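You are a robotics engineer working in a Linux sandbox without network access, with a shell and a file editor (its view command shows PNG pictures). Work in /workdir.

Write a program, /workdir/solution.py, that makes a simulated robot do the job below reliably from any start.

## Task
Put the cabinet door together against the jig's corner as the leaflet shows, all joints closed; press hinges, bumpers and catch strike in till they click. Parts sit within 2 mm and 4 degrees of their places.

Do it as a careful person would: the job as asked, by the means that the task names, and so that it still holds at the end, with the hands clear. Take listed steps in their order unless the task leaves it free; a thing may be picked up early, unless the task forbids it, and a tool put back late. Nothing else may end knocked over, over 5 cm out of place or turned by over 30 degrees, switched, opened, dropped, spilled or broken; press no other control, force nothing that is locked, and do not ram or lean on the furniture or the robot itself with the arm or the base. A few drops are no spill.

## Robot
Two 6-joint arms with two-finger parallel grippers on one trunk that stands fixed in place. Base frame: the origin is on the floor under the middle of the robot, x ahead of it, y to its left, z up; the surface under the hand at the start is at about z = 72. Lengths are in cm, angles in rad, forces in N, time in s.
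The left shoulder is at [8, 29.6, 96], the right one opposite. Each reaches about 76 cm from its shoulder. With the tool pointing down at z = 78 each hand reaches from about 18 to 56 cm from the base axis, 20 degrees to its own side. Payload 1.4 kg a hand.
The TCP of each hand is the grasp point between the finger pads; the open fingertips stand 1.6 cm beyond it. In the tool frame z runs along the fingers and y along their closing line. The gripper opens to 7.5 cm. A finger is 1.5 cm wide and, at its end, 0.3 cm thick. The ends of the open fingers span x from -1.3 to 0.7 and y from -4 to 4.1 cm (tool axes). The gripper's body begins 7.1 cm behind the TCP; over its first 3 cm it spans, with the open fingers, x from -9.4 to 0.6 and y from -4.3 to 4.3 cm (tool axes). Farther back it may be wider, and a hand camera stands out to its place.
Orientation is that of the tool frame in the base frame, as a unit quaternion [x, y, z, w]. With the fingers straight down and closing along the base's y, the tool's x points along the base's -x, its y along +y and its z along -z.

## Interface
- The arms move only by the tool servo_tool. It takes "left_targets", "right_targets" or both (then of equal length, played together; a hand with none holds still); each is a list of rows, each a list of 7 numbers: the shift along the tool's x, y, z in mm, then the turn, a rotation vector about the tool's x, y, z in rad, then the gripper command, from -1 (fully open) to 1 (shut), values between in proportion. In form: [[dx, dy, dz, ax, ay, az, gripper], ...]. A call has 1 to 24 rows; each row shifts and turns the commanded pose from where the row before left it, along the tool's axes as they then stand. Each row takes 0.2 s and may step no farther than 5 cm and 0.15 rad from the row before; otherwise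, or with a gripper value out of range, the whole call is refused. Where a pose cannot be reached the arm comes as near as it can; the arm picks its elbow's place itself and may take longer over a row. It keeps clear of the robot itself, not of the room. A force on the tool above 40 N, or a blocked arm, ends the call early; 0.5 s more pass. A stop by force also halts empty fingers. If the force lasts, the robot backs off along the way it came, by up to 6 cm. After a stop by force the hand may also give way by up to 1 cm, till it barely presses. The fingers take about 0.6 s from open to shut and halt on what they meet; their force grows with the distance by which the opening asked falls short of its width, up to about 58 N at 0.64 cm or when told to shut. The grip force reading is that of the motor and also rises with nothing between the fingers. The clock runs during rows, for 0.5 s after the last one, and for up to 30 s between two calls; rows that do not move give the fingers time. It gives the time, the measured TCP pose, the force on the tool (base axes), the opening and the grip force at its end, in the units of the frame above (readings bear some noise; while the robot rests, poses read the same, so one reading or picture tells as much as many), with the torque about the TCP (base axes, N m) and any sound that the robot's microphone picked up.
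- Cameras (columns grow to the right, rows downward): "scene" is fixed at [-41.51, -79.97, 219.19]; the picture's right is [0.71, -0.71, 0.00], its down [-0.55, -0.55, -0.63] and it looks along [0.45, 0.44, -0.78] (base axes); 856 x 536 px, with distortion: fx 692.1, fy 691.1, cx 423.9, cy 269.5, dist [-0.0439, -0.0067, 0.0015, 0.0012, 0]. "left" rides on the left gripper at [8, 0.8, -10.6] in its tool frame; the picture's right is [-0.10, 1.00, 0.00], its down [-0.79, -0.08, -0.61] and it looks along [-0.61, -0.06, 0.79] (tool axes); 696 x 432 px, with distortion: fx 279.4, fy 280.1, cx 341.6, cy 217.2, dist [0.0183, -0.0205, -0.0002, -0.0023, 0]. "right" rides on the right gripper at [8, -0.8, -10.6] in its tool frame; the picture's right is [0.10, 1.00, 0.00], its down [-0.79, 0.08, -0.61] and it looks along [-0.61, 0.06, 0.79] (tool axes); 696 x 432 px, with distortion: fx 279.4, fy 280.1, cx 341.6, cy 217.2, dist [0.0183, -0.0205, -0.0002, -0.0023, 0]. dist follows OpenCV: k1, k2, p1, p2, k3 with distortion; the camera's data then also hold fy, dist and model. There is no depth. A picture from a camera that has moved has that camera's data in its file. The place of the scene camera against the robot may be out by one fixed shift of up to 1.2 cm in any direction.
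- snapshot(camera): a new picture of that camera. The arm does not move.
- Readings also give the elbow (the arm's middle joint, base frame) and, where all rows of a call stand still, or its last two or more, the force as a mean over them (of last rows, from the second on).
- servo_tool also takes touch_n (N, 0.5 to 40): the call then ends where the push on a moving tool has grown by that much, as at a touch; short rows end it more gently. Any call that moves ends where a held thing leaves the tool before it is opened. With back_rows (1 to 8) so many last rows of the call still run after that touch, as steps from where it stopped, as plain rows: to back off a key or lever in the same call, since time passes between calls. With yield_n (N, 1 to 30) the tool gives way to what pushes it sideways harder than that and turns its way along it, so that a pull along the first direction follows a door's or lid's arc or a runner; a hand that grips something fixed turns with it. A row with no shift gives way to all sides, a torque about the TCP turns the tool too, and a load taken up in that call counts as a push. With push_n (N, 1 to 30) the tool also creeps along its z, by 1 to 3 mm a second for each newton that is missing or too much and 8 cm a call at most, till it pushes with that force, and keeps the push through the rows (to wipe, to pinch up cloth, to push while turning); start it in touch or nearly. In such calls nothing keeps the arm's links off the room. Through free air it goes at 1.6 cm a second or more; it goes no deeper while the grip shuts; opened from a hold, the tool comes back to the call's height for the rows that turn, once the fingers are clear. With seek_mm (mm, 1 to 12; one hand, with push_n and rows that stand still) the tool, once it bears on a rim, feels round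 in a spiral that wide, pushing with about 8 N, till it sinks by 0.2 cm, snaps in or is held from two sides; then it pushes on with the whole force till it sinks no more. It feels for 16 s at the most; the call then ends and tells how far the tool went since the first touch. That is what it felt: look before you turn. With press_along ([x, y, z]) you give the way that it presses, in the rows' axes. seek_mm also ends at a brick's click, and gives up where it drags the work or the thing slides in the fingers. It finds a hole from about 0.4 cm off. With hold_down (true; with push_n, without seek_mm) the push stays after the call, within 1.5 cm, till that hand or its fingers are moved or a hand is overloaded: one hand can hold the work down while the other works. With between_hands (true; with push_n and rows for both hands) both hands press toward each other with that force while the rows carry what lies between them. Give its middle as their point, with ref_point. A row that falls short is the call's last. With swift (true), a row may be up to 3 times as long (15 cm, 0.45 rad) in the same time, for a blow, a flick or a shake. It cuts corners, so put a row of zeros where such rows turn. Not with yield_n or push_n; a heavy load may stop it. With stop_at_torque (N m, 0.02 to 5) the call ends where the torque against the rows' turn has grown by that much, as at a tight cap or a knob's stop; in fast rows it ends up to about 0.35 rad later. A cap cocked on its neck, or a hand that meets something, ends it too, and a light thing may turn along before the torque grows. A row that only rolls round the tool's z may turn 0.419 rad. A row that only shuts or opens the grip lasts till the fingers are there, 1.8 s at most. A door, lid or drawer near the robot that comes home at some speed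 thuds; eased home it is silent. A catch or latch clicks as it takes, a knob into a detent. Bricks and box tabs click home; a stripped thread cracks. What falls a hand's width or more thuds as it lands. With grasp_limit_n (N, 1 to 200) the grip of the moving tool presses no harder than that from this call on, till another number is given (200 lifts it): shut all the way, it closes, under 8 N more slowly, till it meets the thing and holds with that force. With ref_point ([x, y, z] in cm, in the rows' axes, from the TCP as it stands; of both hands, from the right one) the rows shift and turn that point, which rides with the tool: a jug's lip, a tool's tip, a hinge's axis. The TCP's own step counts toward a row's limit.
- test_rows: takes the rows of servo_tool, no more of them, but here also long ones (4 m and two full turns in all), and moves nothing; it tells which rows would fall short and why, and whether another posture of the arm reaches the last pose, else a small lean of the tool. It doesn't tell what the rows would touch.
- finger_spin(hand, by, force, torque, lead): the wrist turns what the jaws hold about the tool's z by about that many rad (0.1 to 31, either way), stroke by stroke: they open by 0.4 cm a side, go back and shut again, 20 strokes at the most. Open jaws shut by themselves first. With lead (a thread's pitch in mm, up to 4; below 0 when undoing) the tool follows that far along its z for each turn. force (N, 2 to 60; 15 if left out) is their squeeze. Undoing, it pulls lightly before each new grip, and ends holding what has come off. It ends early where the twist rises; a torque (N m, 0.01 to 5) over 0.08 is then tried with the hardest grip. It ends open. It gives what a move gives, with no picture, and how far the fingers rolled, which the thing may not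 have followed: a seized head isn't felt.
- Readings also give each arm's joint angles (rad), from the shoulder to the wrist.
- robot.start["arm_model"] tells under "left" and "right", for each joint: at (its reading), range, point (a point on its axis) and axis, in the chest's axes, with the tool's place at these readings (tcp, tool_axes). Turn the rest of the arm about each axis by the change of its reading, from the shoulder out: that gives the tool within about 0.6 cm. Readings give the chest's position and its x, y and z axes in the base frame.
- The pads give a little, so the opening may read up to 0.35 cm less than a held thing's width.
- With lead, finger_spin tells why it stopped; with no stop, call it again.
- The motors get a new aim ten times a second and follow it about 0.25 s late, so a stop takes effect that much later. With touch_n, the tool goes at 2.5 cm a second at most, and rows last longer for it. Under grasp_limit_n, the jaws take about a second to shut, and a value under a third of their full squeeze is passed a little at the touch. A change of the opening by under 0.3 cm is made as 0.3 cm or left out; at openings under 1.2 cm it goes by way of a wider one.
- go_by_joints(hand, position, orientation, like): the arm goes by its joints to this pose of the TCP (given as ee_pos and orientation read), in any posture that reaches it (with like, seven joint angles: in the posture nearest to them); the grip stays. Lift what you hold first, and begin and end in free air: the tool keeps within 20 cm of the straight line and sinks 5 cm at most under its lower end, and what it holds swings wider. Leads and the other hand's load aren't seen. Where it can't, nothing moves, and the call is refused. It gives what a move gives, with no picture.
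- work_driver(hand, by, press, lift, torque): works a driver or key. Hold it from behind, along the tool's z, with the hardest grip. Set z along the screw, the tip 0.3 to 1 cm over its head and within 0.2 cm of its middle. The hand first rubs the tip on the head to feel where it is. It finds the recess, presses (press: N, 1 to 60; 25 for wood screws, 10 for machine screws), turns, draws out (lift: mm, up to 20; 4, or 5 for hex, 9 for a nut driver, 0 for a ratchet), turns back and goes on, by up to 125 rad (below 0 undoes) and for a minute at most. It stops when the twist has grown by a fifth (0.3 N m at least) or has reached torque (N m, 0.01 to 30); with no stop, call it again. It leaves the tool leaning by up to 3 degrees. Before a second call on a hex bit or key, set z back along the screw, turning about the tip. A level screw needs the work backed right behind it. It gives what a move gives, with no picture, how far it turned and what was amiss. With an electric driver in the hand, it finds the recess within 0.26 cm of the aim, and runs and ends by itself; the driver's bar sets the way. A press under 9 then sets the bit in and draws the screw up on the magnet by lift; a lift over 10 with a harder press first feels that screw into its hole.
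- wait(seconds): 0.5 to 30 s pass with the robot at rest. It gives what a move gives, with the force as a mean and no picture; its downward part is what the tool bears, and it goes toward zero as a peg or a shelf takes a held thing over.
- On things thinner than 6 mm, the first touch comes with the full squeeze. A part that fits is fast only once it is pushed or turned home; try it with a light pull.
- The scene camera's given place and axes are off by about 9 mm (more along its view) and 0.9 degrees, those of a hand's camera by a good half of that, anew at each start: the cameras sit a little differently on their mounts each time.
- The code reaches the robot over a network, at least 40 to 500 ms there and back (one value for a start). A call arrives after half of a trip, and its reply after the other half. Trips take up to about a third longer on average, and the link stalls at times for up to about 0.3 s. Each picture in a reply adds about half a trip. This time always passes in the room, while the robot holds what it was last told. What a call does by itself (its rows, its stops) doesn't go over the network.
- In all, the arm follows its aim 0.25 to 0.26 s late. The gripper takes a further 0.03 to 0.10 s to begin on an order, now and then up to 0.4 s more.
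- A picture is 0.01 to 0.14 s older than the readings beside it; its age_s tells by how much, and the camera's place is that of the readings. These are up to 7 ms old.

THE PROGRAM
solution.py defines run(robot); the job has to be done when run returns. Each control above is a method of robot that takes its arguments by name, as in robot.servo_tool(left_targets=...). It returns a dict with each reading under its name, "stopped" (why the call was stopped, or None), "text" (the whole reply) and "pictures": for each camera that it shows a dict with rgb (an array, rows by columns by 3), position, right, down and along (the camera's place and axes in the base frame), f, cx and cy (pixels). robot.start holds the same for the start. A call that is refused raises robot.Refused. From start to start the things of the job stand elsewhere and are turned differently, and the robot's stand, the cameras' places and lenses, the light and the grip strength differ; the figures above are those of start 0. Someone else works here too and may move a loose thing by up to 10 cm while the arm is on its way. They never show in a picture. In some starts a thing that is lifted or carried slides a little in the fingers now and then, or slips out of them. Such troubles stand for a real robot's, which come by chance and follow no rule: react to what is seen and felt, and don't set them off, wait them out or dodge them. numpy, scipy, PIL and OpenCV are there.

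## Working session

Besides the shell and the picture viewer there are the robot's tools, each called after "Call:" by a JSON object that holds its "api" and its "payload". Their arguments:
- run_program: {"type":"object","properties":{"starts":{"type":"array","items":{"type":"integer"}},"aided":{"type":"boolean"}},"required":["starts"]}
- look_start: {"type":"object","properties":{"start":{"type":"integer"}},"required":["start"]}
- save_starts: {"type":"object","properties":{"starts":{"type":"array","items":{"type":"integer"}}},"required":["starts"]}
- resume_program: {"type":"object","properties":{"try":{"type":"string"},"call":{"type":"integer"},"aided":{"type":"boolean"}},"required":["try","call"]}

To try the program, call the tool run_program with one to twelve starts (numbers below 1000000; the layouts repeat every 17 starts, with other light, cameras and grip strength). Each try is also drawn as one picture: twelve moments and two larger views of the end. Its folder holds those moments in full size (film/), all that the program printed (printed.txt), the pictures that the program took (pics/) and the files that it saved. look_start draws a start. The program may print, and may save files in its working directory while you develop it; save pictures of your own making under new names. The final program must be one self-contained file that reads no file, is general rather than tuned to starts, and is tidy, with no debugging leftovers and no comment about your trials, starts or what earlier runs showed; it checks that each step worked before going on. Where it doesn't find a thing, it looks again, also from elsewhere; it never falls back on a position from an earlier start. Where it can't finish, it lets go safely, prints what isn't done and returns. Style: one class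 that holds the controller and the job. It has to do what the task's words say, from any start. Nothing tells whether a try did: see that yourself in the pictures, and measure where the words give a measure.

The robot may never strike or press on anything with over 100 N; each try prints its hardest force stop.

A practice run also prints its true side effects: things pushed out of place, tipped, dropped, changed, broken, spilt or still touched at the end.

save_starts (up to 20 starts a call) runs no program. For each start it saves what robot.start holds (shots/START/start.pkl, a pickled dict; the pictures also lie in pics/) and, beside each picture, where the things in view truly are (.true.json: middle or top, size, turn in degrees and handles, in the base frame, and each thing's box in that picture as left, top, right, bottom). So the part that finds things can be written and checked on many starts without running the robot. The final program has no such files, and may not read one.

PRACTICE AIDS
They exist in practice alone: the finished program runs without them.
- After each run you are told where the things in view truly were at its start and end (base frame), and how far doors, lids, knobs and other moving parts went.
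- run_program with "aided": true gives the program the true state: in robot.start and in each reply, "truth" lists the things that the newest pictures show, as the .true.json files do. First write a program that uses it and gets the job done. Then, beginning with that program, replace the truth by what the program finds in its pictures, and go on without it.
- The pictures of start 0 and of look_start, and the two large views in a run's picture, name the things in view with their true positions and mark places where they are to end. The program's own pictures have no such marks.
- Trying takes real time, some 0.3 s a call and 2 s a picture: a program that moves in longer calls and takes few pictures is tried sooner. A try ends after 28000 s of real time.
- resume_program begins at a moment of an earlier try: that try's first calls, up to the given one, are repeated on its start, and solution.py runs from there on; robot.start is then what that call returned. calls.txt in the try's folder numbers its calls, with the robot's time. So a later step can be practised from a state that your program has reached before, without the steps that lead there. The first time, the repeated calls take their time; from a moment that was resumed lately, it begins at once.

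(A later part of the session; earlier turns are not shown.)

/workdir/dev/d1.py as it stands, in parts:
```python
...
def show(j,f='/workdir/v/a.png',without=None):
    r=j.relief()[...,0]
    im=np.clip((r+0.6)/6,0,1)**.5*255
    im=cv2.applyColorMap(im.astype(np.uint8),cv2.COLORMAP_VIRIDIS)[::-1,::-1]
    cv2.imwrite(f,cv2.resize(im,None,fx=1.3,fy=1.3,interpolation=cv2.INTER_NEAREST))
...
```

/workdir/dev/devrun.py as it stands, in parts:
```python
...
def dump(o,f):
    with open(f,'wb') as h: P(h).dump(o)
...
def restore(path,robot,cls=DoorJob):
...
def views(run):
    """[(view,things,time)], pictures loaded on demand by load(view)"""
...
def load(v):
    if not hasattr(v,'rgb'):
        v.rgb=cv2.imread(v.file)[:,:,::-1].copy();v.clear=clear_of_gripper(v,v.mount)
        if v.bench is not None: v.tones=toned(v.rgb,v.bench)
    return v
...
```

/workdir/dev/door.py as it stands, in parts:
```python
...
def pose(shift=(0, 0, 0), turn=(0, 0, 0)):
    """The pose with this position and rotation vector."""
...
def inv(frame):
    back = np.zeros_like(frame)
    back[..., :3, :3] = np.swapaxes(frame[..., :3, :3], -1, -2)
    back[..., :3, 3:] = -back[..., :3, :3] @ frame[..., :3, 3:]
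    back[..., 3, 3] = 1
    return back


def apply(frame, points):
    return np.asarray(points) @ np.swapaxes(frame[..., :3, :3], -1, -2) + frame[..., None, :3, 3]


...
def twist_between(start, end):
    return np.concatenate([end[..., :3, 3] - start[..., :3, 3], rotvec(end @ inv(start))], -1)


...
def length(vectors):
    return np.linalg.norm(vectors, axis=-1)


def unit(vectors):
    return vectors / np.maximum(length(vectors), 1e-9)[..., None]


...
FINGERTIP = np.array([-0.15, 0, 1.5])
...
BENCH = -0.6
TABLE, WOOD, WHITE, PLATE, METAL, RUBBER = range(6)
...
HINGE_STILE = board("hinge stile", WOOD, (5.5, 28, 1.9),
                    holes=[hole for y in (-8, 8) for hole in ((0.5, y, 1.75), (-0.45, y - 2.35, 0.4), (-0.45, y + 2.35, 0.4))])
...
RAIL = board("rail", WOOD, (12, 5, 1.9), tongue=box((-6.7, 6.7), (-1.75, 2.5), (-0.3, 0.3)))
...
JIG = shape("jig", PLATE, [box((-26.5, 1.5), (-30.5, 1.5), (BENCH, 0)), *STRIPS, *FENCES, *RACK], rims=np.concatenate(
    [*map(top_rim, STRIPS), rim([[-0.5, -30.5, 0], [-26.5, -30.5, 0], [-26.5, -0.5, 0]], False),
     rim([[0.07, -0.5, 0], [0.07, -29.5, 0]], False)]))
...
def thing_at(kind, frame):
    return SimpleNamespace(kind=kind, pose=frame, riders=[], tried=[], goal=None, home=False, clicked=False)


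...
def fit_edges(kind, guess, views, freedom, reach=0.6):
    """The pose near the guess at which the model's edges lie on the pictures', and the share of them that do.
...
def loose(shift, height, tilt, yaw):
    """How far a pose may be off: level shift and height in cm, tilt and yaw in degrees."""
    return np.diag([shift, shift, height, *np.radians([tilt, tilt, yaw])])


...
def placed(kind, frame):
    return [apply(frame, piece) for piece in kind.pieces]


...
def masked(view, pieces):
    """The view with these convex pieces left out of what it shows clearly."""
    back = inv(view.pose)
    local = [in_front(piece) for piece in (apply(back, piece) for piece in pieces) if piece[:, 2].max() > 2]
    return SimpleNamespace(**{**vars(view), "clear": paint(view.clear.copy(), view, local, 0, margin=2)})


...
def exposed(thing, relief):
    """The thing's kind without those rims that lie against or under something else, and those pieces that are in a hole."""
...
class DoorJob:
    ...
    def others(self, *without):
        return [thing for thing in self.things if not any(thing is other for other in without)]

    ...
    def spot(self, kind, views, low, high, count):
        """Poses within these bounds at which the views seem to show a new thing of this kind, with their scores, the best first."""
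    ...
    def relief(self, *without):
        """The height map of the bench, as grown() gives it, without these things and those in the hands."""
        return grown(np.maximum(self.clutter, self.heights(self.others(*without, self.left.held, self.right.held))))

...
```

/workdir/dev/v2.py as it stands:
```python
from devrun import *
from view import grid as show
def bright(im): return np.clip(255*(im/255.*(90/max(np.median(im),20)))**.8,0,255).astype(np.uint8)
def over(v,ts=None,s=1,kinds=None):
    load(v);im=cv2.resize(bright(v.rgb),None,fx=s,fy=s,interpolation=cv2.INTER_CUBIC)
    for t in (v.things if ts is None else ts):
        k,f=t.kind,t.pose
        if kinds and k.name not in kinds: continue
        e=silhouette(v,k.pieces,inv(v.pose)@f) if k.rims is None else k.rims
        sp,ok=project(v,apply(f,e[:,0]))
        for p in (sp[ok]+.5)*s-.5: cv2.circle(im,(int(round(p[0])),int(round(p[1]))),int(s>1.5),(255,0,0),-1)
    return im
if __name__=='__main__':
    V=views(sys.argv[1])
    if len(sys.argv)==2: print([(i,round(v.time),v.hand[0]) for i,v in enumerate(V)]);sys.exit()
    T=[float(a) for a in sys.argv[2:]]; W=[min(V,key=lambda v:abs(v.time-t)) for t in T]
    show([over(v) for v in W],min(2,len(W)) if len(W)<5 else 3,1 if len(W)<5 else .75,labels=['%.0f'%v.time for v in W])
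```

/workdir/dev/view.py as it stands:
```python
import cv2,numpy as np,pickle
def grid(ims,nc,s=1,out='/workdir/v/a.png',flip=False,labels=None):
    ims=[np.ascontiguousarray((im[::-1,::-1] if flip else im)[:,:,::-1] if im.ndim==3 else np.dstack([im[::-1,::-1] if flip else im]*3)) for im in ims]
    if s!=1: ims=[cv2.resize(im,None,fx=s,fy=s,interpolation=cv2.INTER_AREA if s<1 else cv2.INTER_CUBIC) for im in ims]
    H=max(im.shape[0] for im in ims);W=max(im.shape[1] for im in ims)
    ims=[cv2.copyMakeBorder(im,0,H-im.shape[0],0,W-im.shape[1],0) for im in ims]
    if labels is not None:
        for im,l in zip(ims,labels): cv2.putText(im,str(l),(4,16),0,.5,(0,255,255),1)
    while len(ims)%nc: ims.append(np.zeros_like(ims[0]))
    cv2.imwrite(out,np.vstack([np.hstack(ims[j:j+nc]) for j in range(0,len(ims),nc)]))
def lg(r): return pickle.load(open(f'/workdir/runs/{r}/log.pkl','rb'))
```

View /workdir/v/a.png

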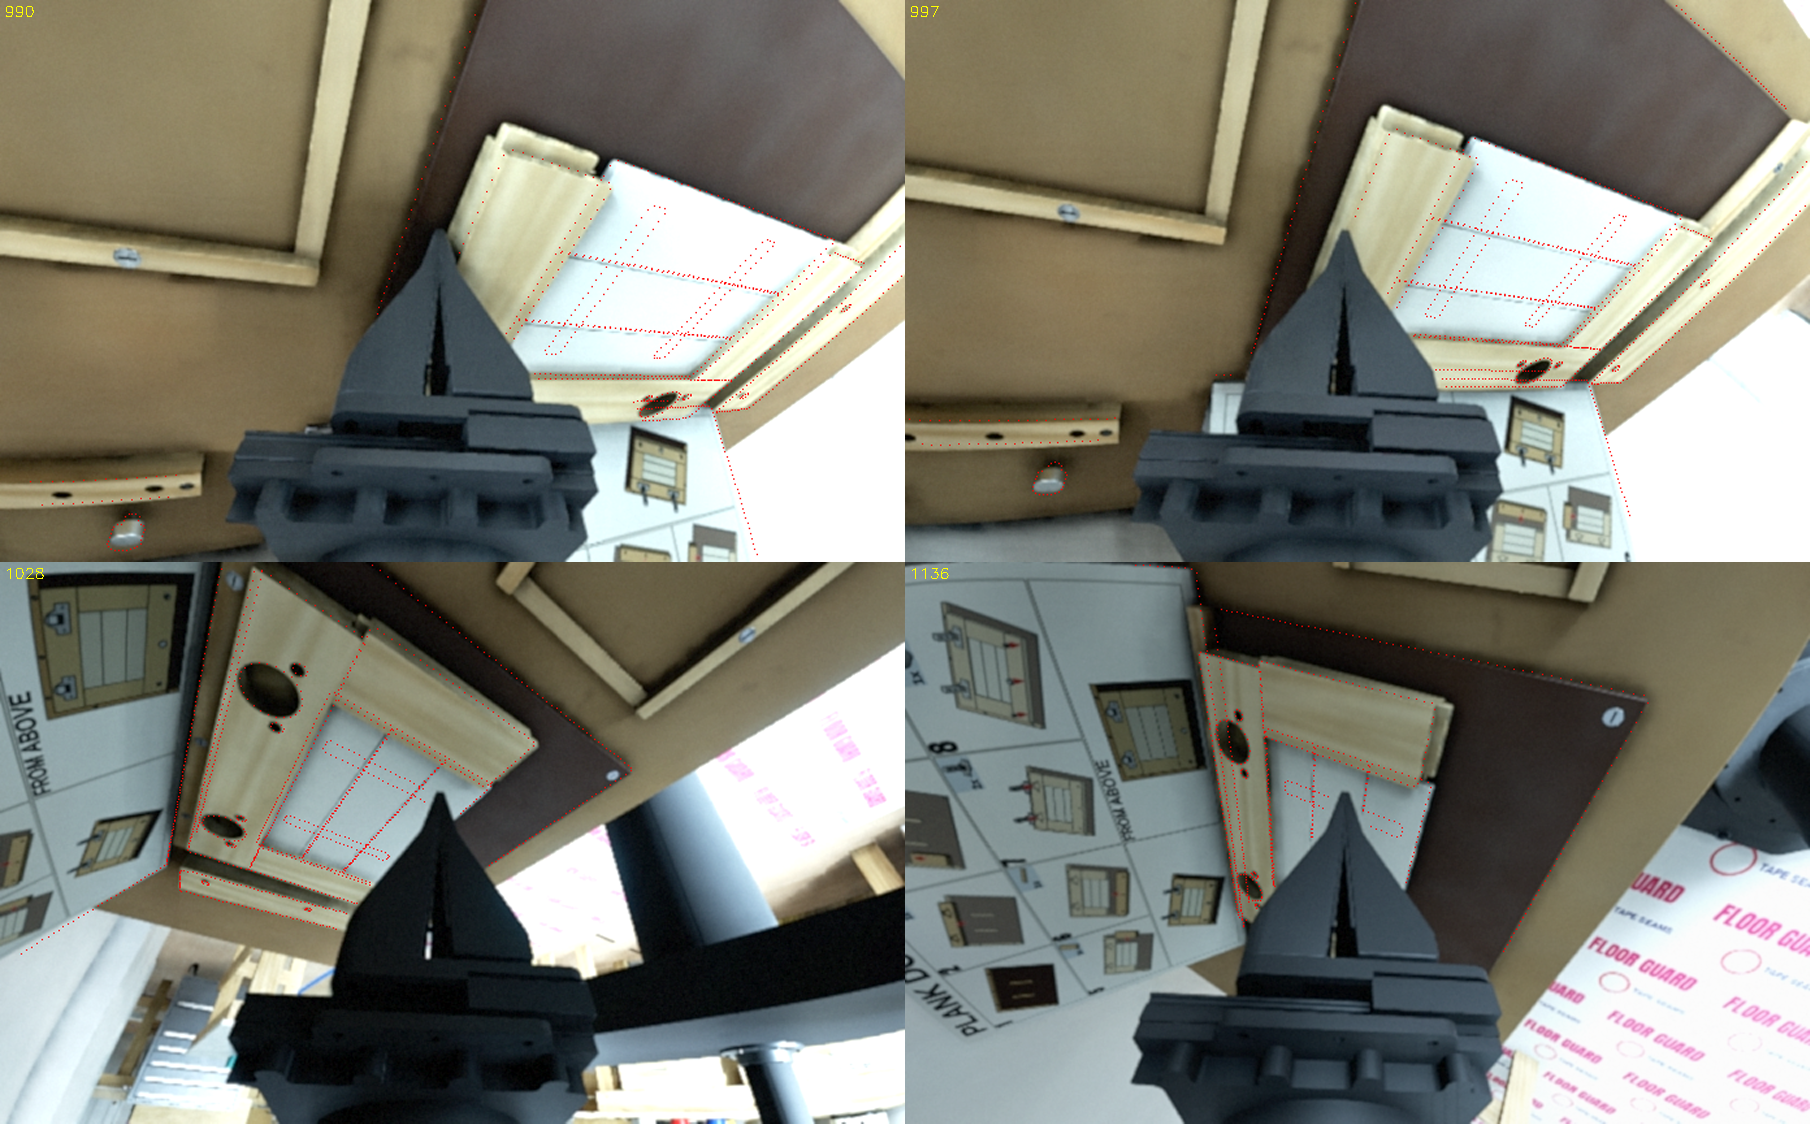

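```bash
cd /workdir/dev; cat > e64.py <<'EOF'
from devrun import *
import re
def corr(j,view,spot,mode):
    rims=[]
    for thing in j.anchors:
        points,directions=np.moveaxis(exposed(thing,j.relief(thing)).rims,1,0)
        points=apply(thing.pose,points); directions=directions@thing.pose[:3,:3].T
        if thing.kind is JIG and mode:
            outer=(points[:,2]==0)&(points[:,0]<0)&(((view.pose[:3,3]-points)*np.cross(Z,directions)).sum(1)>0)
            if mode==1: points,directions=points[~outer],directions[~outer]
            else: points=points+np.outer(outer,BENCH*Z)
        rims.append(np.stack([points-spot,directions],1))
    hiding=[p for t in j.others(*j.anchors) for p in placed(t.kind,t.pose)]
    frame,share=fit_edges(SimpleNamespace(colour=WOOD,rims=np.concatenate(rims),lengthwise=0*X),pose(spot),[masked(view,hiding)],loose(.2,.25,.4,.4),.5)
    return twist_between(pose(spot),frame)[:3],share
for run in sys.argv[1:]:
    run='045_start'+run; j=restore(f'/workdir/runs/{run}/ck_clear.pkl',None); V=views(run)
    T=[float(re.match(r'\[(\d+)',l)[1]) for l in open(f'/workdir/runs/{run}/printed.txt') if ' anchor ' in l]
    print(run)
    for v in V:
        if not any(abs(v.time-t)<1.6 for t in T): continue
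        ts=[thing_at(t.kind,t.pose) for t in v.things]
        home=[t for t,o in zip(ts,v.things) if o.home and t.kind.rims is not None]
        if len(home)<5: continue
        j.things=ts; j.anchors=[ts[0]]+[t for t in home if t.kind is HINGE_STILE or t.kind is RAIL and t.pose[1,3]>-5]
        tip=apply(v.pose@inv(v.mount),[FINGERTIP])[0]; spot=tip*[1,1,0]+Z if tip[2]<7 else np.array([-11.5,-25.5,.95])
        load(v); r=[corr(j,v,spot,m) for m in range(3)]
        if length(r[0][0]-r[1][0])>.04 or length(r[0][0]-r[2][0])>.04:
            print('%5.0f'%v.time,v.hand[0],'cam',v.pose[:3,3].round(0),'spot',spot[:2].round(0),*['| %5.2f %5.2f %5.2f (%.2f)'%(*a,s) for a,s in r])
        del v.rgb,v.tones
EOF
timeout 550 python3 e64.py 88 125 126 129 > /tmp/a.txt & timeout 550 python3 e64.py 139 77 132 134 121 > /tmp/b.txt; wait; cat /tmp/a.txt /tmp/b.txt
```

```text
045_start88
  968 r cam [-22. -36.  17.] spot [-19. -27.] | -0.02 -0.15  0.01 (0.58) |  0.03  0.10  0.10 (0.92) | -0.02 -0.17  0.02 (0.69)
  990 r cam [-20. -35.  13.] spot [-13. -29.] |  0.06 -0.39  0.14 (0.83) |  0.16 -0.04  0.06 (0.90) |  0.11 -0.20  0.10 (0.85)
  997 r cam [-20. -35.  17.] spot [-13. -29.] |  0.05 -0.37 -0.03 (0.75) |  0.16  0.01  0.15 (0.94) |  0.07 -0.24  0.01 (0.82)
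 1020 r cam [-22. -34.  17.] spot [-19. -26.] |  0.03 -0.09  0.00 (0.59) |  0.08  0.11  0.10 (0.93) | -0.00 -0.23 -0.03 (0.66)
 1028 r cam [ -4. -38.  22.] spot [-12. -26.] |  0.08 -0.03  0.23 (0.83) |  0.10  0.11  0.14 (0.98) |  0.05 -0.27  0.36 (0.86)
 1038 r cam [-23. -34.  22.] spot [-12. -26.] | -0.01  0.02  0.04 (0.72) | -0.00  0.05  0.04 (0.93) | -0.04 -0.18  0.06 (0.70)
 1058 r cam [-22. -34.  17.] spot [-19. -26.] |  0.01 -0.24  0.00 (0.59) |  0.09  0.12  0.13 (0.94) |  0.01 -0.23  0.02 (0.74)
 1066 r cam [ -4. -38.  22.] spot [-12. -26.] |  0.11 -0.08  0.25 (0.78) |  0.12  0.08  0.15 (0.95) |  0.08 -0.29  0.37 (0.88)
 1082 r cam [-20. -35.  13.] spot [-13. -29.] |  0.04 -0.45  0.16 (0.85) |  0.18 -0.06  0.06 (0.90) |  0.11 -0.26  0.11 (0.83)
 1090 r cam [-19. -35.  17.] spot [-12. -29.] |  0.00 -0.46  0.32 (0.79) |  0.45 -0.30 -0.00 (0.77) | -0.01 -0.34  0.38 (0.81)
 1118 r cam [-22. -34.  17.] spot [-19. -26.] |  0.03 -0.15  0.04 (0.60) |  0.09  0.10  0.13 (0.94) |  0.01 -0.24  0.03 (0.68)
 1127 r cam [ -4. -38.  22.] spot [-12. -26.] |  0.12 -0.21  0.36 (0.75) |  0.16  0.12  0.17 (0.95) |  0.11 -0.29  0.41 (0.86)
 1136 r cam [-23. -34.  22.] spot [-12. -26.] |  0.02  0.04  0.02 (0.71) |  0.02  0.06  0.02 (0.95) | -0.03 -0.17  0.04 (0.68)
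 1169 r cam [-22. -34.  17.] spot [-19. -26.] |  0.05  0.03  0.09 (0.65) |  0.07  0.10  0.13 (0.94) | -0.02 -0.22 -0.01 (0.66)
 1187 r cam [-20. -35.  13.] spot [-13. -29.] |  0.03 -0.42  0.17 (0.80) |  0.16 -0.06  0.07 (0.90) |  0.08 -0.25  0.13 (0.82)
 1192 r cam [-20. -35.  17.] spot [-13. -29.] |  0.05 -0.38  0.02 (0.78) |  0.16 -0.00  0.17 (0.94) |  0.08 -0.24  0.06 (0.84)
 1214 r cam [-22. -34.  17.] spot [-19. -26.] | -0.00 -0.18 -0.02 (0.58) |  0.07  0.08  0.10 (0.93) | -0.02 -0.24 -0.03 (0.68)
 1222 r cam [ -4. -38.  22.] spot [-12. -26.] |  0.09 -0.01  0.21 (0.82) |  0.10  0.09  0.14 (0.96) |  0.06 -0.31  0.38 (0.86)
 1232 r cam [-23. -34.  22.] spot [-12. -26.] | -0.02  0.01  0.01 (0.71) | -0.01  0.04  0.01 (0.94) | -0.05 -0.15  0.02 (0.69)
 1252 r cam [-22. -34.  17.] spot [-19. -26.] | -0.02 -0.28  0.01 (0.62) |  0.06  0.13  0.12 (0.93) | -0.01 -0.20  0.02 (0.65)
 1260 r cam [ -4. -38.  22.] spot [-12. -26.] |  0.11 -0.08  0.28 (0.76) |  0.13  0.11  0.17 (0.92) |  0.09 -0.27  0.39 (0.86)
 1281 r cam [-20. -35.  13.] spot [-13. -29.] |  0.15 -0.40  0.17 (0.82) |  0.21 -0.08  0.12 (0.91) |  0.12 -0.27  0.18 (0.80)
 1286 r cam [-20. -35.  17.] spot [-13. -29.] |  0.07 -0.38  0.06 (0.77) |  0.15 -0.08  0.17 (0.91) |  0.08 -0.26  0.10 (0.81)
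 1306 r cam [-22. -34.  17.] spot [-19. -26.] |  0.09  0.08  0.12 (0.69) |  0.10  0.11  0.13 (0.94) |  0.03 -0.24  0.02 (0.71)
 1315 r cam [ -4. -38.  22.] spot [-12. -26.] |  0.12  0.02  0.24 (0.83) |  0.13  0.12  0.17 (0.96) |  0.08 -0.28  0.40 (0.87)
 1325 r cam [-23. -34.  22.] spot [-12. -26.] | -0.00 -0.01  0.03 (0.73) |  0.01  0.02  0.03 (0.95) | -0.00 -0.07  0.02 (0.69)
 1354 r cam [-22. -34.  17.] spot [-19. -26.] |  0.08  0.03  0.11 (0.70) |  0.08  0.06  0.12 (0.94) |  0.01 -0.25  0.02 (0.69)
 1362 r cam [ -4. -38.  22.] spot [-12. -26.] |  0.06 -0.44  0.44 (0.77) |  0.13  0.11  0.12 (0.92) |  0.08 -0.27  0.35 (0.87)
 1384 r cam [-20. -35.  13.] spot [-13. -29.] |  0.06 -0.42  0.15 (0.85) |  0.21  0.01  0.04 (0.92) |  0.13 -0.25  0.10 (0.80)
 1391 r cam [-20. -35.  17.] spot [-13. -29.] |  0.01 -0.47  0.31 (0.78) |  0.09 -0.32  0.35 (0.82) |  0.02 -0.33  0.36 (0.81)
 1413 r cam [-22. -34.  18.] spot [-19. -26.] |  0.10  0.04  0.11 (0.71) |  0.11  0.09  0.13 (0.94) |  0.02 -0.28  0.02 (0.72)
 1422 r cam [ -4. -38.  22.] spot [-12. -26.] |  0.04 -0.25  0.38 (0.75) |  0.09  0.13  0.16 (0.93) |  0.04 -0.25  0.39 (0.83)
 1432 r cam [-23. -34.  22.] spot [-12. -26.] |  0.02  0.03  0.01 (0.72) |  0.02  0.04  0.01 (0.93) | -0.01 -0.14  0.03 (0.69)
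 1450 r cam [-22. -34.  17.] spot [-19. -26.] |  0.06 -0.09  0.06 (0.64) |  0.10  0.07  0.13 (0.94) |  0.02 -0.26  0.01 (0.69)
 1463 r cam [-20. -35.  13.] spot [-13. -29.] |  0.14 -0.43  0.16 (0.81) |  0.21 -0.03  0.09 (0.90) |  0.12 -0.29  0.16 (0.82)
 1470 r cam [-20. -35.  17.] spot [-13. -29.] |  0.04 -0.47  0.29 (0.80) |  0.10 -0.41  0.30 (0.86) |  0.06 -0.34  0.34 (0.82)
 1493 r cam [-22. -34.  17.] spot [-19. -26.] |  0.04 -0.13  0.06 (0.60) |  0.09  0.10  0.14 (0.93) |  0.03 -0.24  0.06 (0.68)
 1501 r cam [ -4. -38.  22.] spot [-12. -26.] |  0.04 -0.33  0.43 (0.72) |  0.09  0.12  0.17 (0.92) |  0.04 -0.27  0.40 (0.84)
 1511 r cam [-23. -34.  22.] spot [-12. -26.] |  0.01  0.02  0.03 (0.72) |  0.02  0.06  0.03 (0.93) | -0.01 -0.11  0.04 (0.66)
 1546 r cam [-22. -34.  17.] spot [-19. -26.] | -0.05 -0.28 -0.01 (0.63) |  0.04  0.11  0.11 (0.94) | -0.03 -0.22  0.02 (0.69)
 1554 r cam [ -4. -37.  22.] spot [-12. -26.] |  0.05 -0.33  0.41 (0.75) |  0.10  0.10  0.15 (0.93) |  0.05 -0.26  0.38 (0.84)
 1571 r cam [-20. -35.  13.] spot [-13. -29.] |  0.10 -0.39  0.11 (0.84) |  0.18 -0.07  0.05 (0.92) |  0.14 -0.21  0.08 (0.84)
 1578 r cam [-20. -35.  17.] spot [-13. -29.] |  0.07 -0.40  0.01 (0.79) |  0.18 -0.03  0.15 (0.91) |  0.11 -0.26  0.06 (0.85)
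 1607 r cam [-22. -34.  17.] spot [-19. -26.] | -0.05 -0.29 -0.05 (0.60) |  0.04  0.12  0.11 (0.93) | -0.04 -0.20 -0.00 (0.68)
 1617 r cam [-23. -34.  22.] spot [-12. -26.] |  0.02  0.00  0.05 (0.72) |  0.03  0.03  0.05 (0.95) |  0.01 -0.06  0.06 (0.70)
 1700 r cam [-30. -35.  17.] spot [-23. -29.] | -0.02 -0.47  0.22 (0.87) |  0.10  0.07  0.12 (0.90) | -0.07 -0.27 -0.08 (0.72)
 1722 r cam [-27. -28.  12.] spot [-24. -14.] |  0.15  0.02  0.04 (0.95) |  0.06 -0.04  0.06 (0.93) |  0.17  0.03  0.03 (0.96)
045_start125
 1061 r cam [-22. -39.  14.] spot [-19. -28.] | -0.03 -0.24  0.05 (0.76) |  0.00  0.03  0.07 (0.84) | -0.07 -0.23 -0.03 (0.73)
 1076 r cam [-20. -35.  12.] spot [-13. -29.] |  0.00 -0.10  0.09 (0.70) |  0.10 -0.03  0.03 (0.86) |  0.02 -0.25  0.08 (0.71)
 1082 r cam [-20. -35.  16.] spot [-13. -29.] |  0.03 -0.08  0.05 (0.72) |  0.04  0.01  0.06 (0.85) | -0.12 -0.30 -0.14 (0.72)
 1102 r cam [-21. -37.  14.] spot [-19. -26.] |  0.00 -0.09  0.09 (0.65) | -0.01  0.04  0.07 (0.85) | -0.08 -0.21 -0.02 (0.74)
 1111 r cam [-25. -31.  20.] spot [-12. -26.] | -0.09  0.03  0.09 (0.71) | -0.00 -0.04  0.04 (0.63) | -0.07  0.06  0.07 (0.70)
 1238 r cam [-27. -27.  18.] spot [-22. -29.] | -0.28  0.12  0.19 (0.70) |  0.08  0.09 -0.03 (0.90) | -0.29  0.12  0.19 (0.68)
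 1680 l cam [-27. -16.  19.] spot [-21. -14.] | -0.08 -0.03 -0.05 (0.66) |  0.03 -0.05 -0.03 (0.90) | -0.24 -0.01 -0.05 (0.59)
 2066 r cam [-17. -39.   7.] spot [-22. -26.] |  0.04  0.07  0.10 (0.97) |  0.02  0.04  0.09 (0.97) | -0.00 -0.16  0.08 (0.92)
 2220 r cam [ -9. -37.  22.] spot [-12. -26.] |  0.08 -0.04  0.01 (0.67) |  0.05 -0.25  0.09 (0.81) |  0.05 -0.24  0.09 (0.58)
 2229 r cam [ -3. -36.  21.] spot [-12. -26.] |  0.11  0.05  0.12 (0.88) |  0.10 -0.18  0.12 (0.86) |  0.11  0.14  0.05 (0.77)
045_start126
  807 r cam [-21. -35.  17.] spot [-19. -27.] |  0.08  0.07  0.04 (0.89) |  0.06  0.01  0.02 (0.94) | -0.01 -0.22 -0.08 (0.69)
  821 r cam [-20. -35.  12.] spot [-13. -29.] |  0.19  0.11  0.01 (0.86) |  0.17 -0.04  0.02 (0.89) |  0.04 -0.37  0.10 (0.76)
  832 r cam [-20. -35.  16.] spot [-13. -28.] |  0.16  0.12  0.02 (0.76) |  0.16  0.17  0.05 (0.85) |  0.02 -0.42 -0.03 (0.77)
 1010 r cam [-30. -35.  16.] spot [-23. -29.] | -0.28  0.02  0.05 (0.69) |  0.09  0.06  0.04 (0.92) | -0.12 -0.28 -0.26 (0.76)
 1499 r cam [-27. -12.  18.] spot [-21. -14.] | -0.22 -0.13  0.09 (0.75) |  0.09  0.02  0.05 (0.92) | -0.23 -0.13  0.11 (0.87)
 1833 r cam [-20. -40.   6.] spot [-21. -25.] |  0.07  0.09  0.06 (0.85) |  0.09  0.03  0.06 (0.86) |  0.05 -0.11  0.01 (0.84)
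 1968 r cam [-16. -39.  20.] spot [-12. -26.] | -0.01  0.02  0.00 (0.75) |  0.00  0.01  0.01 (0.90) | -0.09 -0.12  0.01 (0.64)
 1978 r cam [-20. -37.  20.] spot [-12. -26.] |  0.03 -0.04  0.01 (0.67) |  0.01 -0.31  0.03 (0.91) |  0.01 -0.26  0.02 (0.69)
045_start129
 1064 l cam [-28.  -7.  16.] spot [-24. -14.] | -0.31  0.20  0.14 (0.67) |  0.03  0.05 -0.05 (0.88) | -0.35  0.36  0.17 (0.75)
 1073 l cam [-33. -16.  21.] spot [-12. -26.] | -0.16 -0.07  0.03 (0.93) |  0.00 -0.06 -0.02 (0.94) |  0.01 -0.06 -0.02 (0.95)
 1844 r cam [-21. -40.   6.] spot [-21. -26.] | -0.10 -0.23 -0.05 (0.80) | -0.00  0.02  0.05 (0.96) |  0.01  0.06  0.06 (0.94)
 1986 l cam [-28.  -7.  16.] spot [-24. -14.] | -0.33  0.17  0.17 (0.70) |  0.06  0.07 -0.03 (0.80) | -0.29  0.14  0.16 (0.67)
045_start139
 1041 r cam [-21. -34.  17.] spot [-19. -26.] |  0.02 -0.03  0.12 (0.64) |  0.04  0.12  0.17 (0.91) | -0.00 -0.15  0.11 (0.73)
 1051 r cam [ -5. -38.  21.] spot [-12. -26.] |  0.13 -0.09  0.33 (0.87) |  0.15  0.07  0.24 (0.87) |  0.10 -0.24  0.41 (0.87)
 1070 r cam [-19. -34.  13.] spot [-13. -29.] |  0.24 -0.20  0.17 (0.75) |  0.25 -0.07  0.15 (0.84) |  0.24 -0.13  0.16 (0.78)
 1078 r cam [-19. -34.  16.] spot [-13. -29.] |  0.16 -0.26  0.18 (0.66) |  0.21 -0.11  0.23 (0.78) |  0.15 -0.24  0.19 (0.79)
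 1105 r cam [-22. -33.  17.] spot [-19. -25.] |  0.05 -0.09  0.13 (0.66) |  0.07  0.06  0.17 (0.91) |  0.03 -0.17  0.12 (0.74)
 1197 r cam [-29. -34.  16.] spot [-23. -29.] |  0.06 -0.00  0.17 (0.91) |  0.12  0.03  0.13 (0.88) | -0.11 -0.24  0.14 (0.73)
 1223 r cam [-27. -27.  11.] spot [-24. -14.] |  0.18  0.05  0.05 (0.87) |  0.06 -0.05  0.07 (0.81) |  0.20  0.07  0.04 (0.89)
045_start77
 1206 l cam [-28.  -6.  17.] spot [-24. -13.] | -0.15 -0.04  0.03 (0.74) | -0.02 -0.03 -0.04 (0.88) | -0.11 -0.05  0.01 (0.75)
 2101 r cam [-17. -40.   6.] spot [-22. -26.] |  0.05  0.16  0.01 (0.88) |  0.03  0.10 -0.00 (0.86) | -0.02 -0.15 -0.03 (0.85)
 2297 l cam [-28.  -6.  17.] spot [-24. -13.] | -0.07 -0.20 -0.02 (0.71) | -0.04 -0.03 -0.07 (0.86) | -0.04 -0.21 -0.03 (0.70)
 2311 l cam [-22. -35.  21.] spot [-12. -26.] |  0.02  0.02  0.07 (0.68) |  0.02  0.03  0.06 (0.92) |  0.03 -0.02  0.11 (0.64)
045_start132
 1298 r cam [-28. -11.  17.] spot [-21. -14.] |  0.00  0.07  0.27 (0.75) | -0.06  0.05  0.28 (0.92) |  0.07  0.11  0.26 (0.74)
 1603 r cam [-17. -39.   6.] spot [-22. -25.] | -0.08 -0.38  0.16 (0.88) |  0.03  0.05  0.21 (0.94) |  0.01 -0.02  0.20 (0.90)
 1773 l cam [-21. -34.  21.] spot [-12. -26.] |  0.05 -0.05  0.13 (0.81) |  0.03 -0.44  0.17 (0.74) |  0.04  0.05  0.11 (0.80)
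045_start134
 1049 l cam [-28.  -7.  17.] spot [-24. -14.] | -0.14  0.07  0.11 (0.74) |  0.04  0.04  0.00 (0.92) | -0.12  0.00  0.10 (0.72)
 1726 r cam [-16. -39.   6.] spot [-21. -26.] | -0.22 -0.44  0.20 (0.78) | -0.12  0.16  0.24 (0.83) | -0.16 -0.05  0.22 (0.79)
 1880 l cam [-28.  -6.  17.] spot [-24. -13.] | -0.13  0.13  0.09 (0.58) |  0.04  0.05 -0.00 (0.90) | -0.39  0.33  0.24 (0.73)
045_start121
  998 l cam [-30. -30.  15.] spot [-19. -28.] | -0.16  0.15  0.06 (0.87) | -0.09  0.15 -0.02 (0.87) |  0.00  0.15  0.01 (0.88)
 1021 r cam [-20. -35.  13.] spot [-13. -29.] |  0.03 -0.02  0.09 (0.86) |  0.16  0.05  0.02 (0.84) |  0.07  0.20  0.07 (0.86)
 1031 r cam [-20. -35.  16.] spot [-13. -29.] | -0.01  0.02  0.06 (0.84) |  0.04 -0.06  0.13 (0.81) |  0.04  0.15  0.16 (0.87)
 1064 r cam [-23. -34.  21.] spot [-12. -26.] |  0.01 -0.03  0.08 (0.90) |  0.02  0.04  0.09 (0.90) |  0.03  0.07  0.08 (0.91)
 1154 r cam [-30. -35.  17.] spot [-23. -29.] | -0.07 -0.06  0.28 (0.96) |  0.06  0.08  0.14 (0.92) |  0.08  0.13  0.19 (0.96)
 1500 r cam [-27. -11.  19.] spot [-22. -14.] |  0.05  0.09  0.13 (0.92) | -0.04  0.03  0.15 (0.93) |  0.09  0.11  0.12 (0.93)
 2061 r cam [-29. -10.  18.] spot [-21. -14.] | -0.01  0.05  0.17 (0.94) | -0.04  0.03  0.18 (0.92) |  0.07  0.09  0.16 (0.94)
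```

```bash
cd /workdir/dev; cat > e65.py <<'EOF'
from v2 import *
from view import grid as show
W=[]
for run,t in (('132',1773),('126',1978),('88',1090),('125',2220)):
    V=views('045_start'+run); W.append(min(V,key=lambda v:abs(v.time-t)))
show([over(v,s=1) for v in W],2,1.3,labels=['%.0f'%v.time for v in W])
EOF
python3 e65.py; for r in 125 126 129 132 134 77; do echo $r; grep "SEATED rail\|push rail\|fit rail" /workdir/runs/045_start$r/printed.txt | tail -4 | cut -c1-130; done
```

```text
125
[2220]   fit rail 0.68 0.68 [ 0.36 -0.02  0.    0.    0.    0.  ] [-11.14 -25.62   0.95]
[2220] SEATED rail [ 0.36 -0.02  0.    0.    0.    0.18]
[2229]   fit rail 0.61 0.61 [-0.29 -0.05  0.    0.    0.   -0.  ] [-11.43 -25.66   0.95]
[2229] SEATED rail [ 0.07 -0.06  0.    0.    0.    0.03]
126
[1968]   fit rail 0.85 0.54 [ 0.05  0.43  0.    0.    0.   -0.01] [-11.45 -25.17   0.95]
[1968] SEATED rail [ 0.05  0.43  0.    0.    0.   -0.31]
[1978]   fit rail 0.91 0.91 [-0.03 -0.16  0.    0.    0.    0.  ] [-11.48 -25.33   0.95]
[1978] SEATED rail [ 0.02  0.27  0.    0.    0.   -0.25]
129
[979] SEATED rail [0.01 0.08 0.   0.   0.   0.12]
[2003]   fit rail 0.95 0.95 [ 0.1  -0.01  0.    0.    0.    0.  ] [-11.4  -25.61   0.95]
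[2003] SEATED rail [ 0.1  -0.01  0.    0.    0.    0.14]
[2003] SEATED rail [ 0.1  -0.01  0.    0.    0.    0.14]
132
[808] SEATED rail [-0.05  0.04  0.    0.    0.    0.21]
[1773]   fit rail 0.77 0.77 [-0.03  0.02  0.    0.    0.   -0.  ] [-11.53 -25.58   0.95]
[1773] SEATED rail [-0.03  0.02  0.    0.    0.   -0.04]
[1773] SEATED rail [-0.03  0.02  0.    0.    0.   -0.04]
134
[961] SEATED rail [0.01 0.08 0.   0.   0.   0.28]
[1891]   fit rail 0.95 0.95 [0.09 0.   0.   0.   0.   0.  ] [-11.41 -25.6    0.95]
[1891] SEATED rail [0.09 0.   0.   0.   0.   0.25]
[1891] SEATED rail [0.09 0.   0.   0.   0.   0.25]
77
[1093] SEATED rail [-0.15  0.01  0.    0.    0.    0.22]
[2311]   fit rail 0.86 0.86 [-0.04 -0.05  0.    0.    0.   -0.  ] [-11.54 -25.65   0.95]
[2311] SEATED rail [-0.04 -0.05  0.    0.    0.   -0.08]
[2311] SEATED rail [-0.04 -0.05  0.    0.    0.   -0.08]
```

View /workdir/v/a.png

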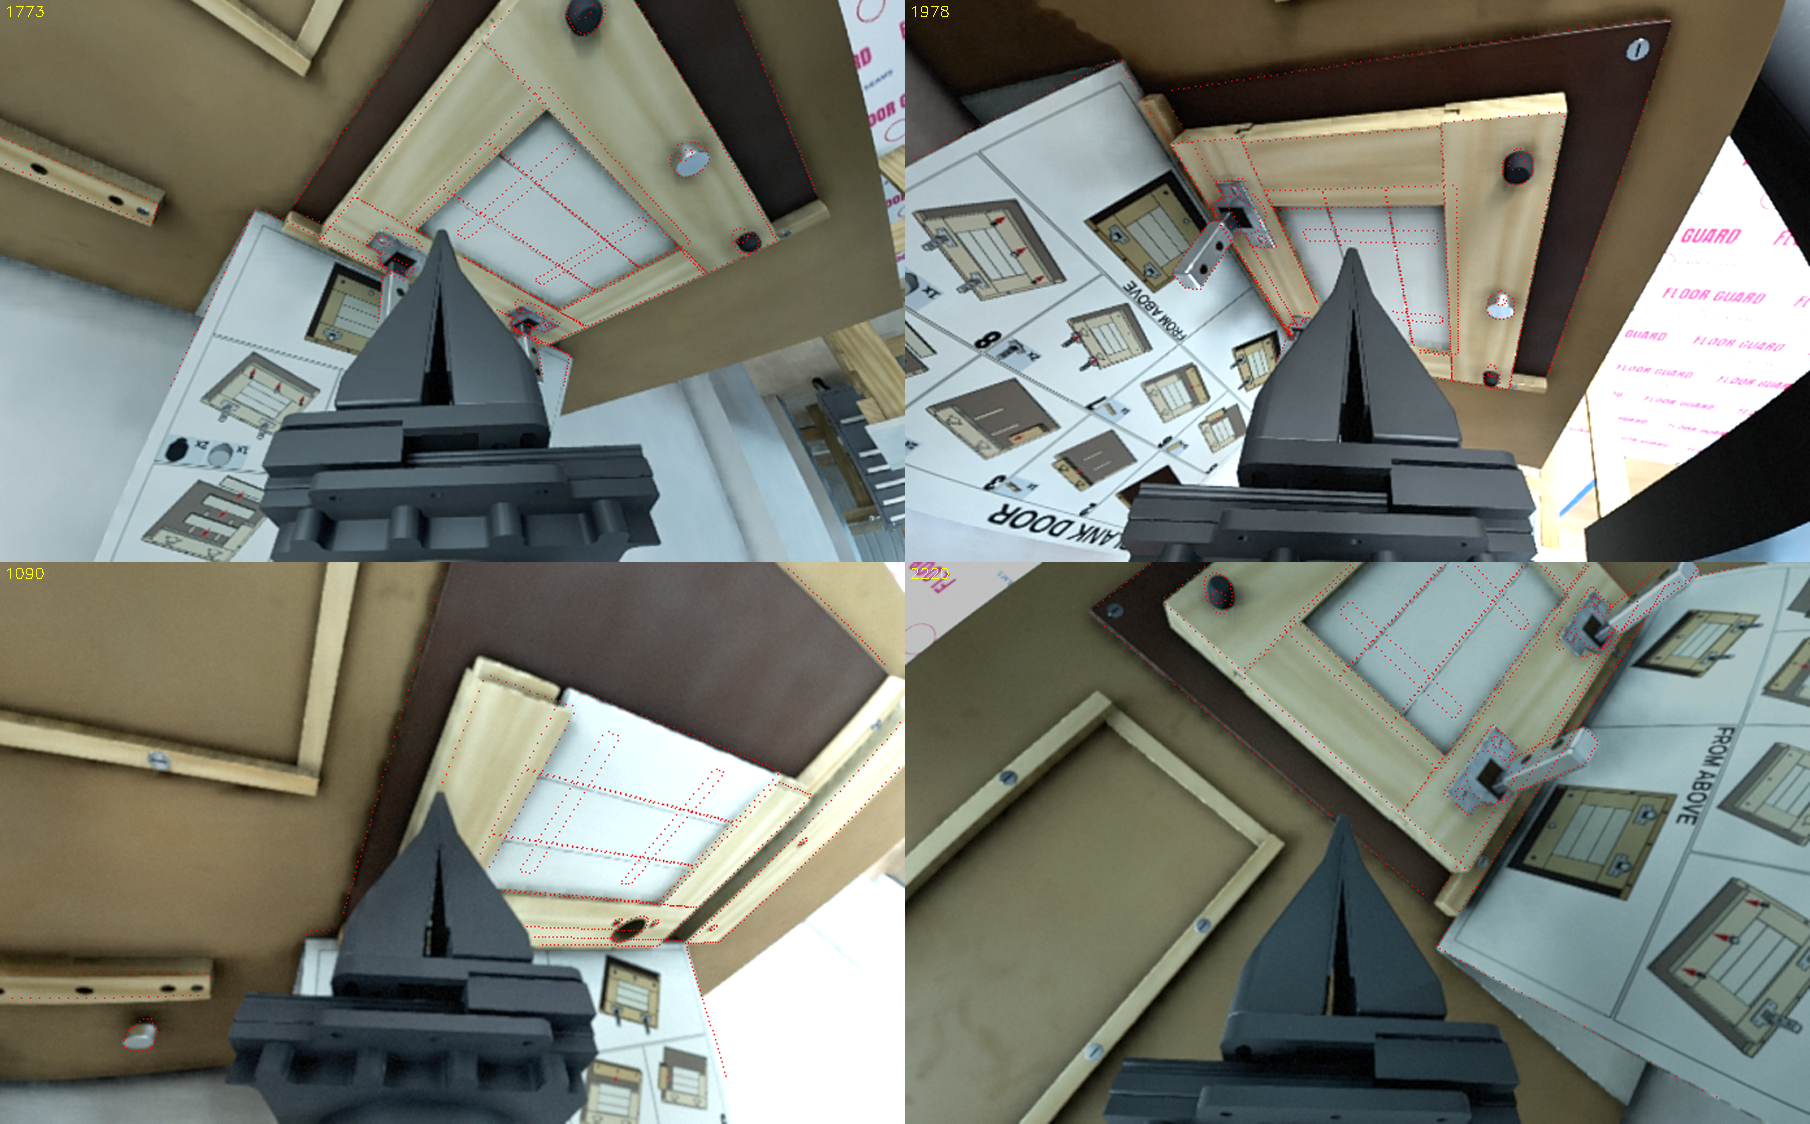

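```bash
cd /workdir/dev; cat > e66.py <<'EOF'
from devrun import *
import re
def corr(j,view,spot,mode,reach=.5):
    rims=[]
    for thing in j.anchors:
        points,directions=np.moveaxis(j.ex[id(thing)].rims,1,0)
        points=apply(thing.pose,points); directions=directions@thing.pose[:3,:3].T
        facing=(unit(view.pose[:3,3]-points)*np.cross(Z,directions)).sum(1)
        if thing.kind is JIG: drop=(points[:,2]==0)&(points[:,0]<0)&(facing>0)&bool(mode&1)
        else:
            outer=(np.abs(j.ex[id(thing)].rims[:,0,:2])>thing.kind.half[:2]-.01).any(1)
            drop=outer&(facing<-.05)&bool(mode&2)
        rims.append(np.stack([points-spot,directions],1)[~drop])
    hiding=[p for t in j.others(*j.anchors) for p in placed(t.kind,t.pose)]
    frame,share=fit_edges(SimpleNamespace(colour=WOOD,rims=np.concatenate(rims),lengthwise=0*X),pose(spot),[masked(view,hiding)],loose(.2,.25,.4,.4),reach)
    return np.r_[twist_between(pose(spot),frame)[:3],share]
out=[]
for run in sys.argv[2:]:
    name=run;run='045_start'+run; j=restore(f'/workdir/runs/{run}/ck_clear.pkl',None); V=views(run)
    T=[float(re.match(r'\[(\d+)',l)[1]) for l in open(f'/workdir/runs/{run}/printed.txt') if ' anchor ' in l]
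    for v in V:
        if not any(abs(v.time-t)<1.6 for t in T): continue
        ts=[thing_at(t.kind,t.pose) for t in v.things]
        home=[t for t,o in zip(ts,v.things) if o.home and t.kind.rims is not None]
        j.things=ts; j.anchors=[ts[0]]+[t for t in home if t.kind is HINGE_STILE or t.kind is RAIL and t.pose[1,3]>-5]
        j.ex={id(t):exposed(t,j.relief(t)) for t in j.anchors}
        tip=apply(v.pose@inv(v.mount),[FINGERTIP])[0]; spot=tip*[1,1,0]+Z if tip[2]<7 else np.array([-11.5,-25.5,.95])
        load(v); out.append((name,v.time,v.hand,len(home),v.pose[:3,3],spot,np.array([corr(j,v,spot,*m) for m in ((0,),(1,),(3,),(0,.3),(1,.3),(3,.3))])))
        del v.rgb,v.tones
pickle.dump(out,open(sys.argv[1],'wb'))
EOF
timeout 570 python3 e66.py /tmp/a.pkl 88 125 126 129 & timeout 570 python3 e66.py /tmp/b.pkl 139 77 132 134 121 ; wait; cat > e67.py <<'EOF'
import pickle,numpy as np
np.set_printoptions(precision=2,suppress=True,linewidth=200)
O=pickle.load(open('/tmp/a.pkl','rb'))+pickle.load(open('/tmp/b.pkl','rb'))
for sel,name in ((lambda o:o[3]<5,'early'),(lambda o:o[3]>=5,'late')):
    R=np.array([o[6] for o in O if sel(o)]); print(name,len(R))
    for m in range(6): print(m,'mean',R[:,m].mean(0),'sd',R[:,m].std(0),'n>0.2',(np.abs(R[:,m,:2])>.2).sum(0),'n>0.3',(np.abs(R[:,m,:2])>.3).sum(0))
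for o in O:
    if np.abs(o[6][[2,5],:2]).max()>.2: print(o[0],'%.0f'%o[1],o[2][0],o[3],o[4].round(0),o[5][:2].round(0),*['|%5.2f %5.2f %5.2f'%tuple(r[:3]) for r in o[6]])
EOF
python3 e67.py
```

```text
early 191
0 mean [0.03 0.01 0.08 0.84] sd [0.1  0.11 0.11 0.1 ] n>0.2 [15 13] n>0.3 [1 3]
1 mean [0.04 0.02 0.07 0.86] sd [0.09 0.1  0.09 0.08] n>0.2 [14  7] n>0.3 [0 1]
2 mean [0.03 0.02 0.06 0.86] sd [0.09 0.1  0.09 0.09] n>0.2 [11  8] n>0.3 [1 1]
3 mean [0.04 0.03 0.06 0.84] sd [0.08 0.08 0.08 0.1 ] n>0.2 [8 4] n>0.3 [1 0]
4 mean [0.05 0.03 0.06 0.85] sd [0.08 0.08 0.08 0.09] n>0.2 [8 4] n>0.3 [1 0]
5 mean [0.04 0.03 0.05 0.85] sd [0.08 0.08 0.08 0.1 ] n>0.2 [6 4] n>0.3 [1 0]
late 182
0 mean [ 0.02 -0.04  0.08  0.8 ] sd [0.1  0.16 0.1  0.11] n>0.2 [10 34] n>0.3 [ 3 21]
1 mean [0.05 0.02 0.07 0.87] sd [0.09 0.1  0.08 0.09] n>0.2 [9 8] n>0.3 [2 6]
2 mean [0.02 0.02 0.04 0.85] sd [0.07 0.07 0.08 0.12] n>0.2 [3 3] n>0.3 [1 2]
3 mean [0.05 0.02 0.08 0.81] sd [0.08 0.09 0.09 0.1 ] n>0.2 [11  4] n>0.3 [1 2]
4 mean [0.05 0.03 0.07 0.87] sd [0.08 0.1  0.09 0.09] n>0.2 [7 6] n>0.3 [1 5]
5 mean [0.02 0.01 0.04 0.85] sd [0.07 0.08 0.08 0.12] n>0.2 [5 4] n>0.3 [1 2]
88 525 l 1 [-23.   6.  18.] [-19.  -2.] |-0.21  0.13  0.31 |-0.21  0.13  0.31 |-0.23  0.14  0.28 | 0.07 -0.06  0.05 | 0.07 -0.06  0.05 | 0.07 -0.06  0.04
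88 575 r 2 [ -8. -29.  12.] [ -9. -15.] | 0.30  0.22  0.09 | 0.30  0.22  0.09 | 0.29  0.21  0.10 | 0.17 -0.22  0.20 | 0.17 -0.22  0.20 | 0.16 -0.22  0.20
88 675 r 3 [-12. -28.  15.] [-13. -17.] | 0.26  0.17  0.12 | 0.26  0.17  0.12 | 0.23  0.17  0.11 | 0.26  0.17  0.12 | 0.26  0.17  0.12 | 0.23  0.17  0.11
88 697 r 3 [-21. -30.  17.] [-14. -24.] | 0.07 -0.25  0.37 | 0.07 -0.25  0.37 | 0.04 -0.24  0.47 | 0.15 -0.03  0.33 | 0.15 -0.03  0.33 | 0.10 -0.05  0.31
88 812 r 4 [-24. -30.  17.] [-17. -24.] |-0.21 -0.32 -0.04 |-0.21 -0.32 -0.04 |-0.17 -0.31  0.07 |-0.20  0.08  0.02 |-0.20  0.08  0.02 |-0.19  0.10 -0.03
88 1090 r 5 [-19. -35.  17.] [-12. -29.] | 0.00 -0.46  0.32 | 0.45 -0.30 -0.00 |-0.02 -0.29  0.20 | 0.13 -0.17  0.38 | 0.06 -0.41  0.36 |-0.00 -0.29  0.19
88 1391 r 5 [-20. -35.  17.] [-13. -29.] | 0.01 -0.47  0.31 | 0.09 -0.32  0.35 |-0.01 -0.32  0.21 | 0.09 -0.17  0.41 | 0.10 -0.35  0.34 |-0.03 -0.32  0.21
88 1470 r 5 [-20. -35.  17.] [-13. -29.] | 0.04 -0.47  0.29 | 0.10 -0.41  0.30 |-0.00 -0.33  0.17 | 0.12 -0.19  0.37 | 0.11 -0.41  0.30 | 0.03 -0.34  0.15
88 1578 r 5 [-20. -35.  17.] [-13. -29.] | 0.07 -0.40  0.01 | 0.18 -0.03  0.15 | 0.10 -0.03  0.02 | 0.16 -0.05  0.13 | 0.18 -0.03  0.15 |-0.26  0.02  0.22
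125 1680 l 7 [-27. -16.  19.] [-21. -14.] |-0.08 -0.03 -0.05 | 0.03 -0.05 -0.03 |-0.20 -0.06 -0.02 |-0.05 -0.02 -0.03 | 0.01 -0.04 -0.04 |-0.20 -0.06 -0.01
126 539 r 3 [-21. -30.  16.] [-15. -24.] |-0.08 -0.11  0.26 |-0.08 -0.11  0.26 |-0.10 -0.21  0.26 |-0.01  0.13  0.22 |-0.01  0.13  0.22 | 0.05  0.04  0.10
126 653 r 4 [-24. -30.  16.] [-17. -24.] |-0.09 -0.29  0.37 |-0.09 -0.29  0.37 |-0.24 -0.29  0.06 |-0.01  0.17  0.22 |-0.01  0.17  0.22 |-0.09  0.17  0.05
129 647 r 3 [-13. -30.  10.] [-13. -16.] | 0.15  0.22  0.15 | 0.15  0.22  0.15 | 0.13  0.22  0.14 | 0.16  0.21  0.15 | 0.16  0.21  0.15 | 0.13  0.21  0.14
129 668 r 3 [-24. -27.  13.] [-13. -24.] | 0.21  0.19  0.12 | 0.21  0.19  0.12 | 0.22  0.19  0.11 | 0.21  0.19  0.12 | 0.21  0.19  0.12 |-0.03  0.17  0.07
129 689 r 3 [-25. -12.  11.] [-15. -13.] | 0.20  0.07  0.03 | 0.20  0.07  0.03 | 0.23  0.05  0.03 | 0.20  0.07  0.03 | 0.20  0.07  0.03 | 0.23  0.05  0.03
139 581 r 2 [ -8. -28.  12.] [ -9. -15.] | 0.24  0.15  0.11 | 0.24  0.15  0.11 | 0.31  0.14  0.13 |-0.09 -0.15  0.19 |-0.09 -0.15  0.19 | 0.26 -0.24  0.26
139 626 r 2 [-13. -24.  10.] [-10. -14.] | 0.23  0.13  0.03 | 0.23  0.13  0.03 | 0.22  0.13  0.02 | 0.23  0.12  0.03 | 0.23  0.12  0.03 | 0.22  0.13  0.02
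139 636 r 2 [-13. -24.  14.] [-10. -14.] | 0.21  0.16  0.14 | 0.21  0.16  0.14 | 0.20  0.16  0.13 | 0.19  0.01  0.18 | 0.19  0.01  0.18 | 0.18  0.00  0.18
139 694 r 3 [-13. -27.  15.] [-13. -17.] | 0.28  0.15  0.22 | 0.28  0.15  0.22 | 0.27  0.15  0.21 | 0.28  0.16  0.22 | 0.28  0.16  0.22 | 0.27  0.14  0.21
139 719 r 3 [-21. -29.  16.] [-15. -24.] | 0.21 -0.08  0.22 | 0.21 -0.08  0.22 | 0.17 -0.14  0.23 | 0.34 -0.11  0.15 | 0.34 -0.11  0.15 | 0.32 -0.07  0.20
139 1016 r 5 [-22. -27.  17.] [-13. -27.] | 0.24  0.20  0.09 | 0.24  0.20  0.09 | 0.20  0.20  0.06 | 0.24  0.20  0.09 | 0.24  0.20  0.09 | 0.21  0.20  0.06
139 1078 r 5 [-19. -34.  16.] [-13. -29.] | 0.16 -0.26  0.18 | 0.21 -0.11  0.23 | 0.15  0.06  0.09 | 0.21 -0.00  0.26 | 0.15 -0.47  0.34 | 0.10 -0.29  0.18
139 1239 r 6 [-12. -22.  22.] [-12. -26.] | 0.41  0.15  0.13 | 0.41  0.15  0.13 | 0.38  0.14  0.11 | 0.35  0.13  0.07 | 0.35  0.13  0.07 | 0.33  0.13  0.06
139 2771 r 7 [-26. -10.  19.] [-22. -14.] | 0.21  0.07  0.28 | 0.21  0.07  0.28 | 0.21  0.08  0.28 | 0.21  0.07  0.28 | 0.21  0.07  0.28 | 0.21  0.08  0.28
77 327 l 0 [-6. -7. 18.] [ -7. -16.] | 0.24 -0.04  0.27 | 0.24 -0.04  0.27 | 0.24 -0.04  0.27 |-0.01 -0.07  0.07 |-0.01 -0.07  0.07 |-0.01 -0.07  0.07
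77 678 r 3 [-12. -28.  15.] [-13. -16.] | 0.04  0.19  0.03 | 0.04  0.19  0.03 | 0.04  0.20  0.03 | 0.04  0.19  0.03 | 0.04  0.19  0.03 | 0.04  0.20  0.03
134 828 l 4 [-22.  -9.  18.] [-19. -13.] |-0.09 -0.23  0.21 |-0.09 -0.23  0.21 |-0.11 -0.23  0.17 | 0.02  0.02  0.07 | 0.02  0.02  0.07 |-0.01  0.03  0.02
```

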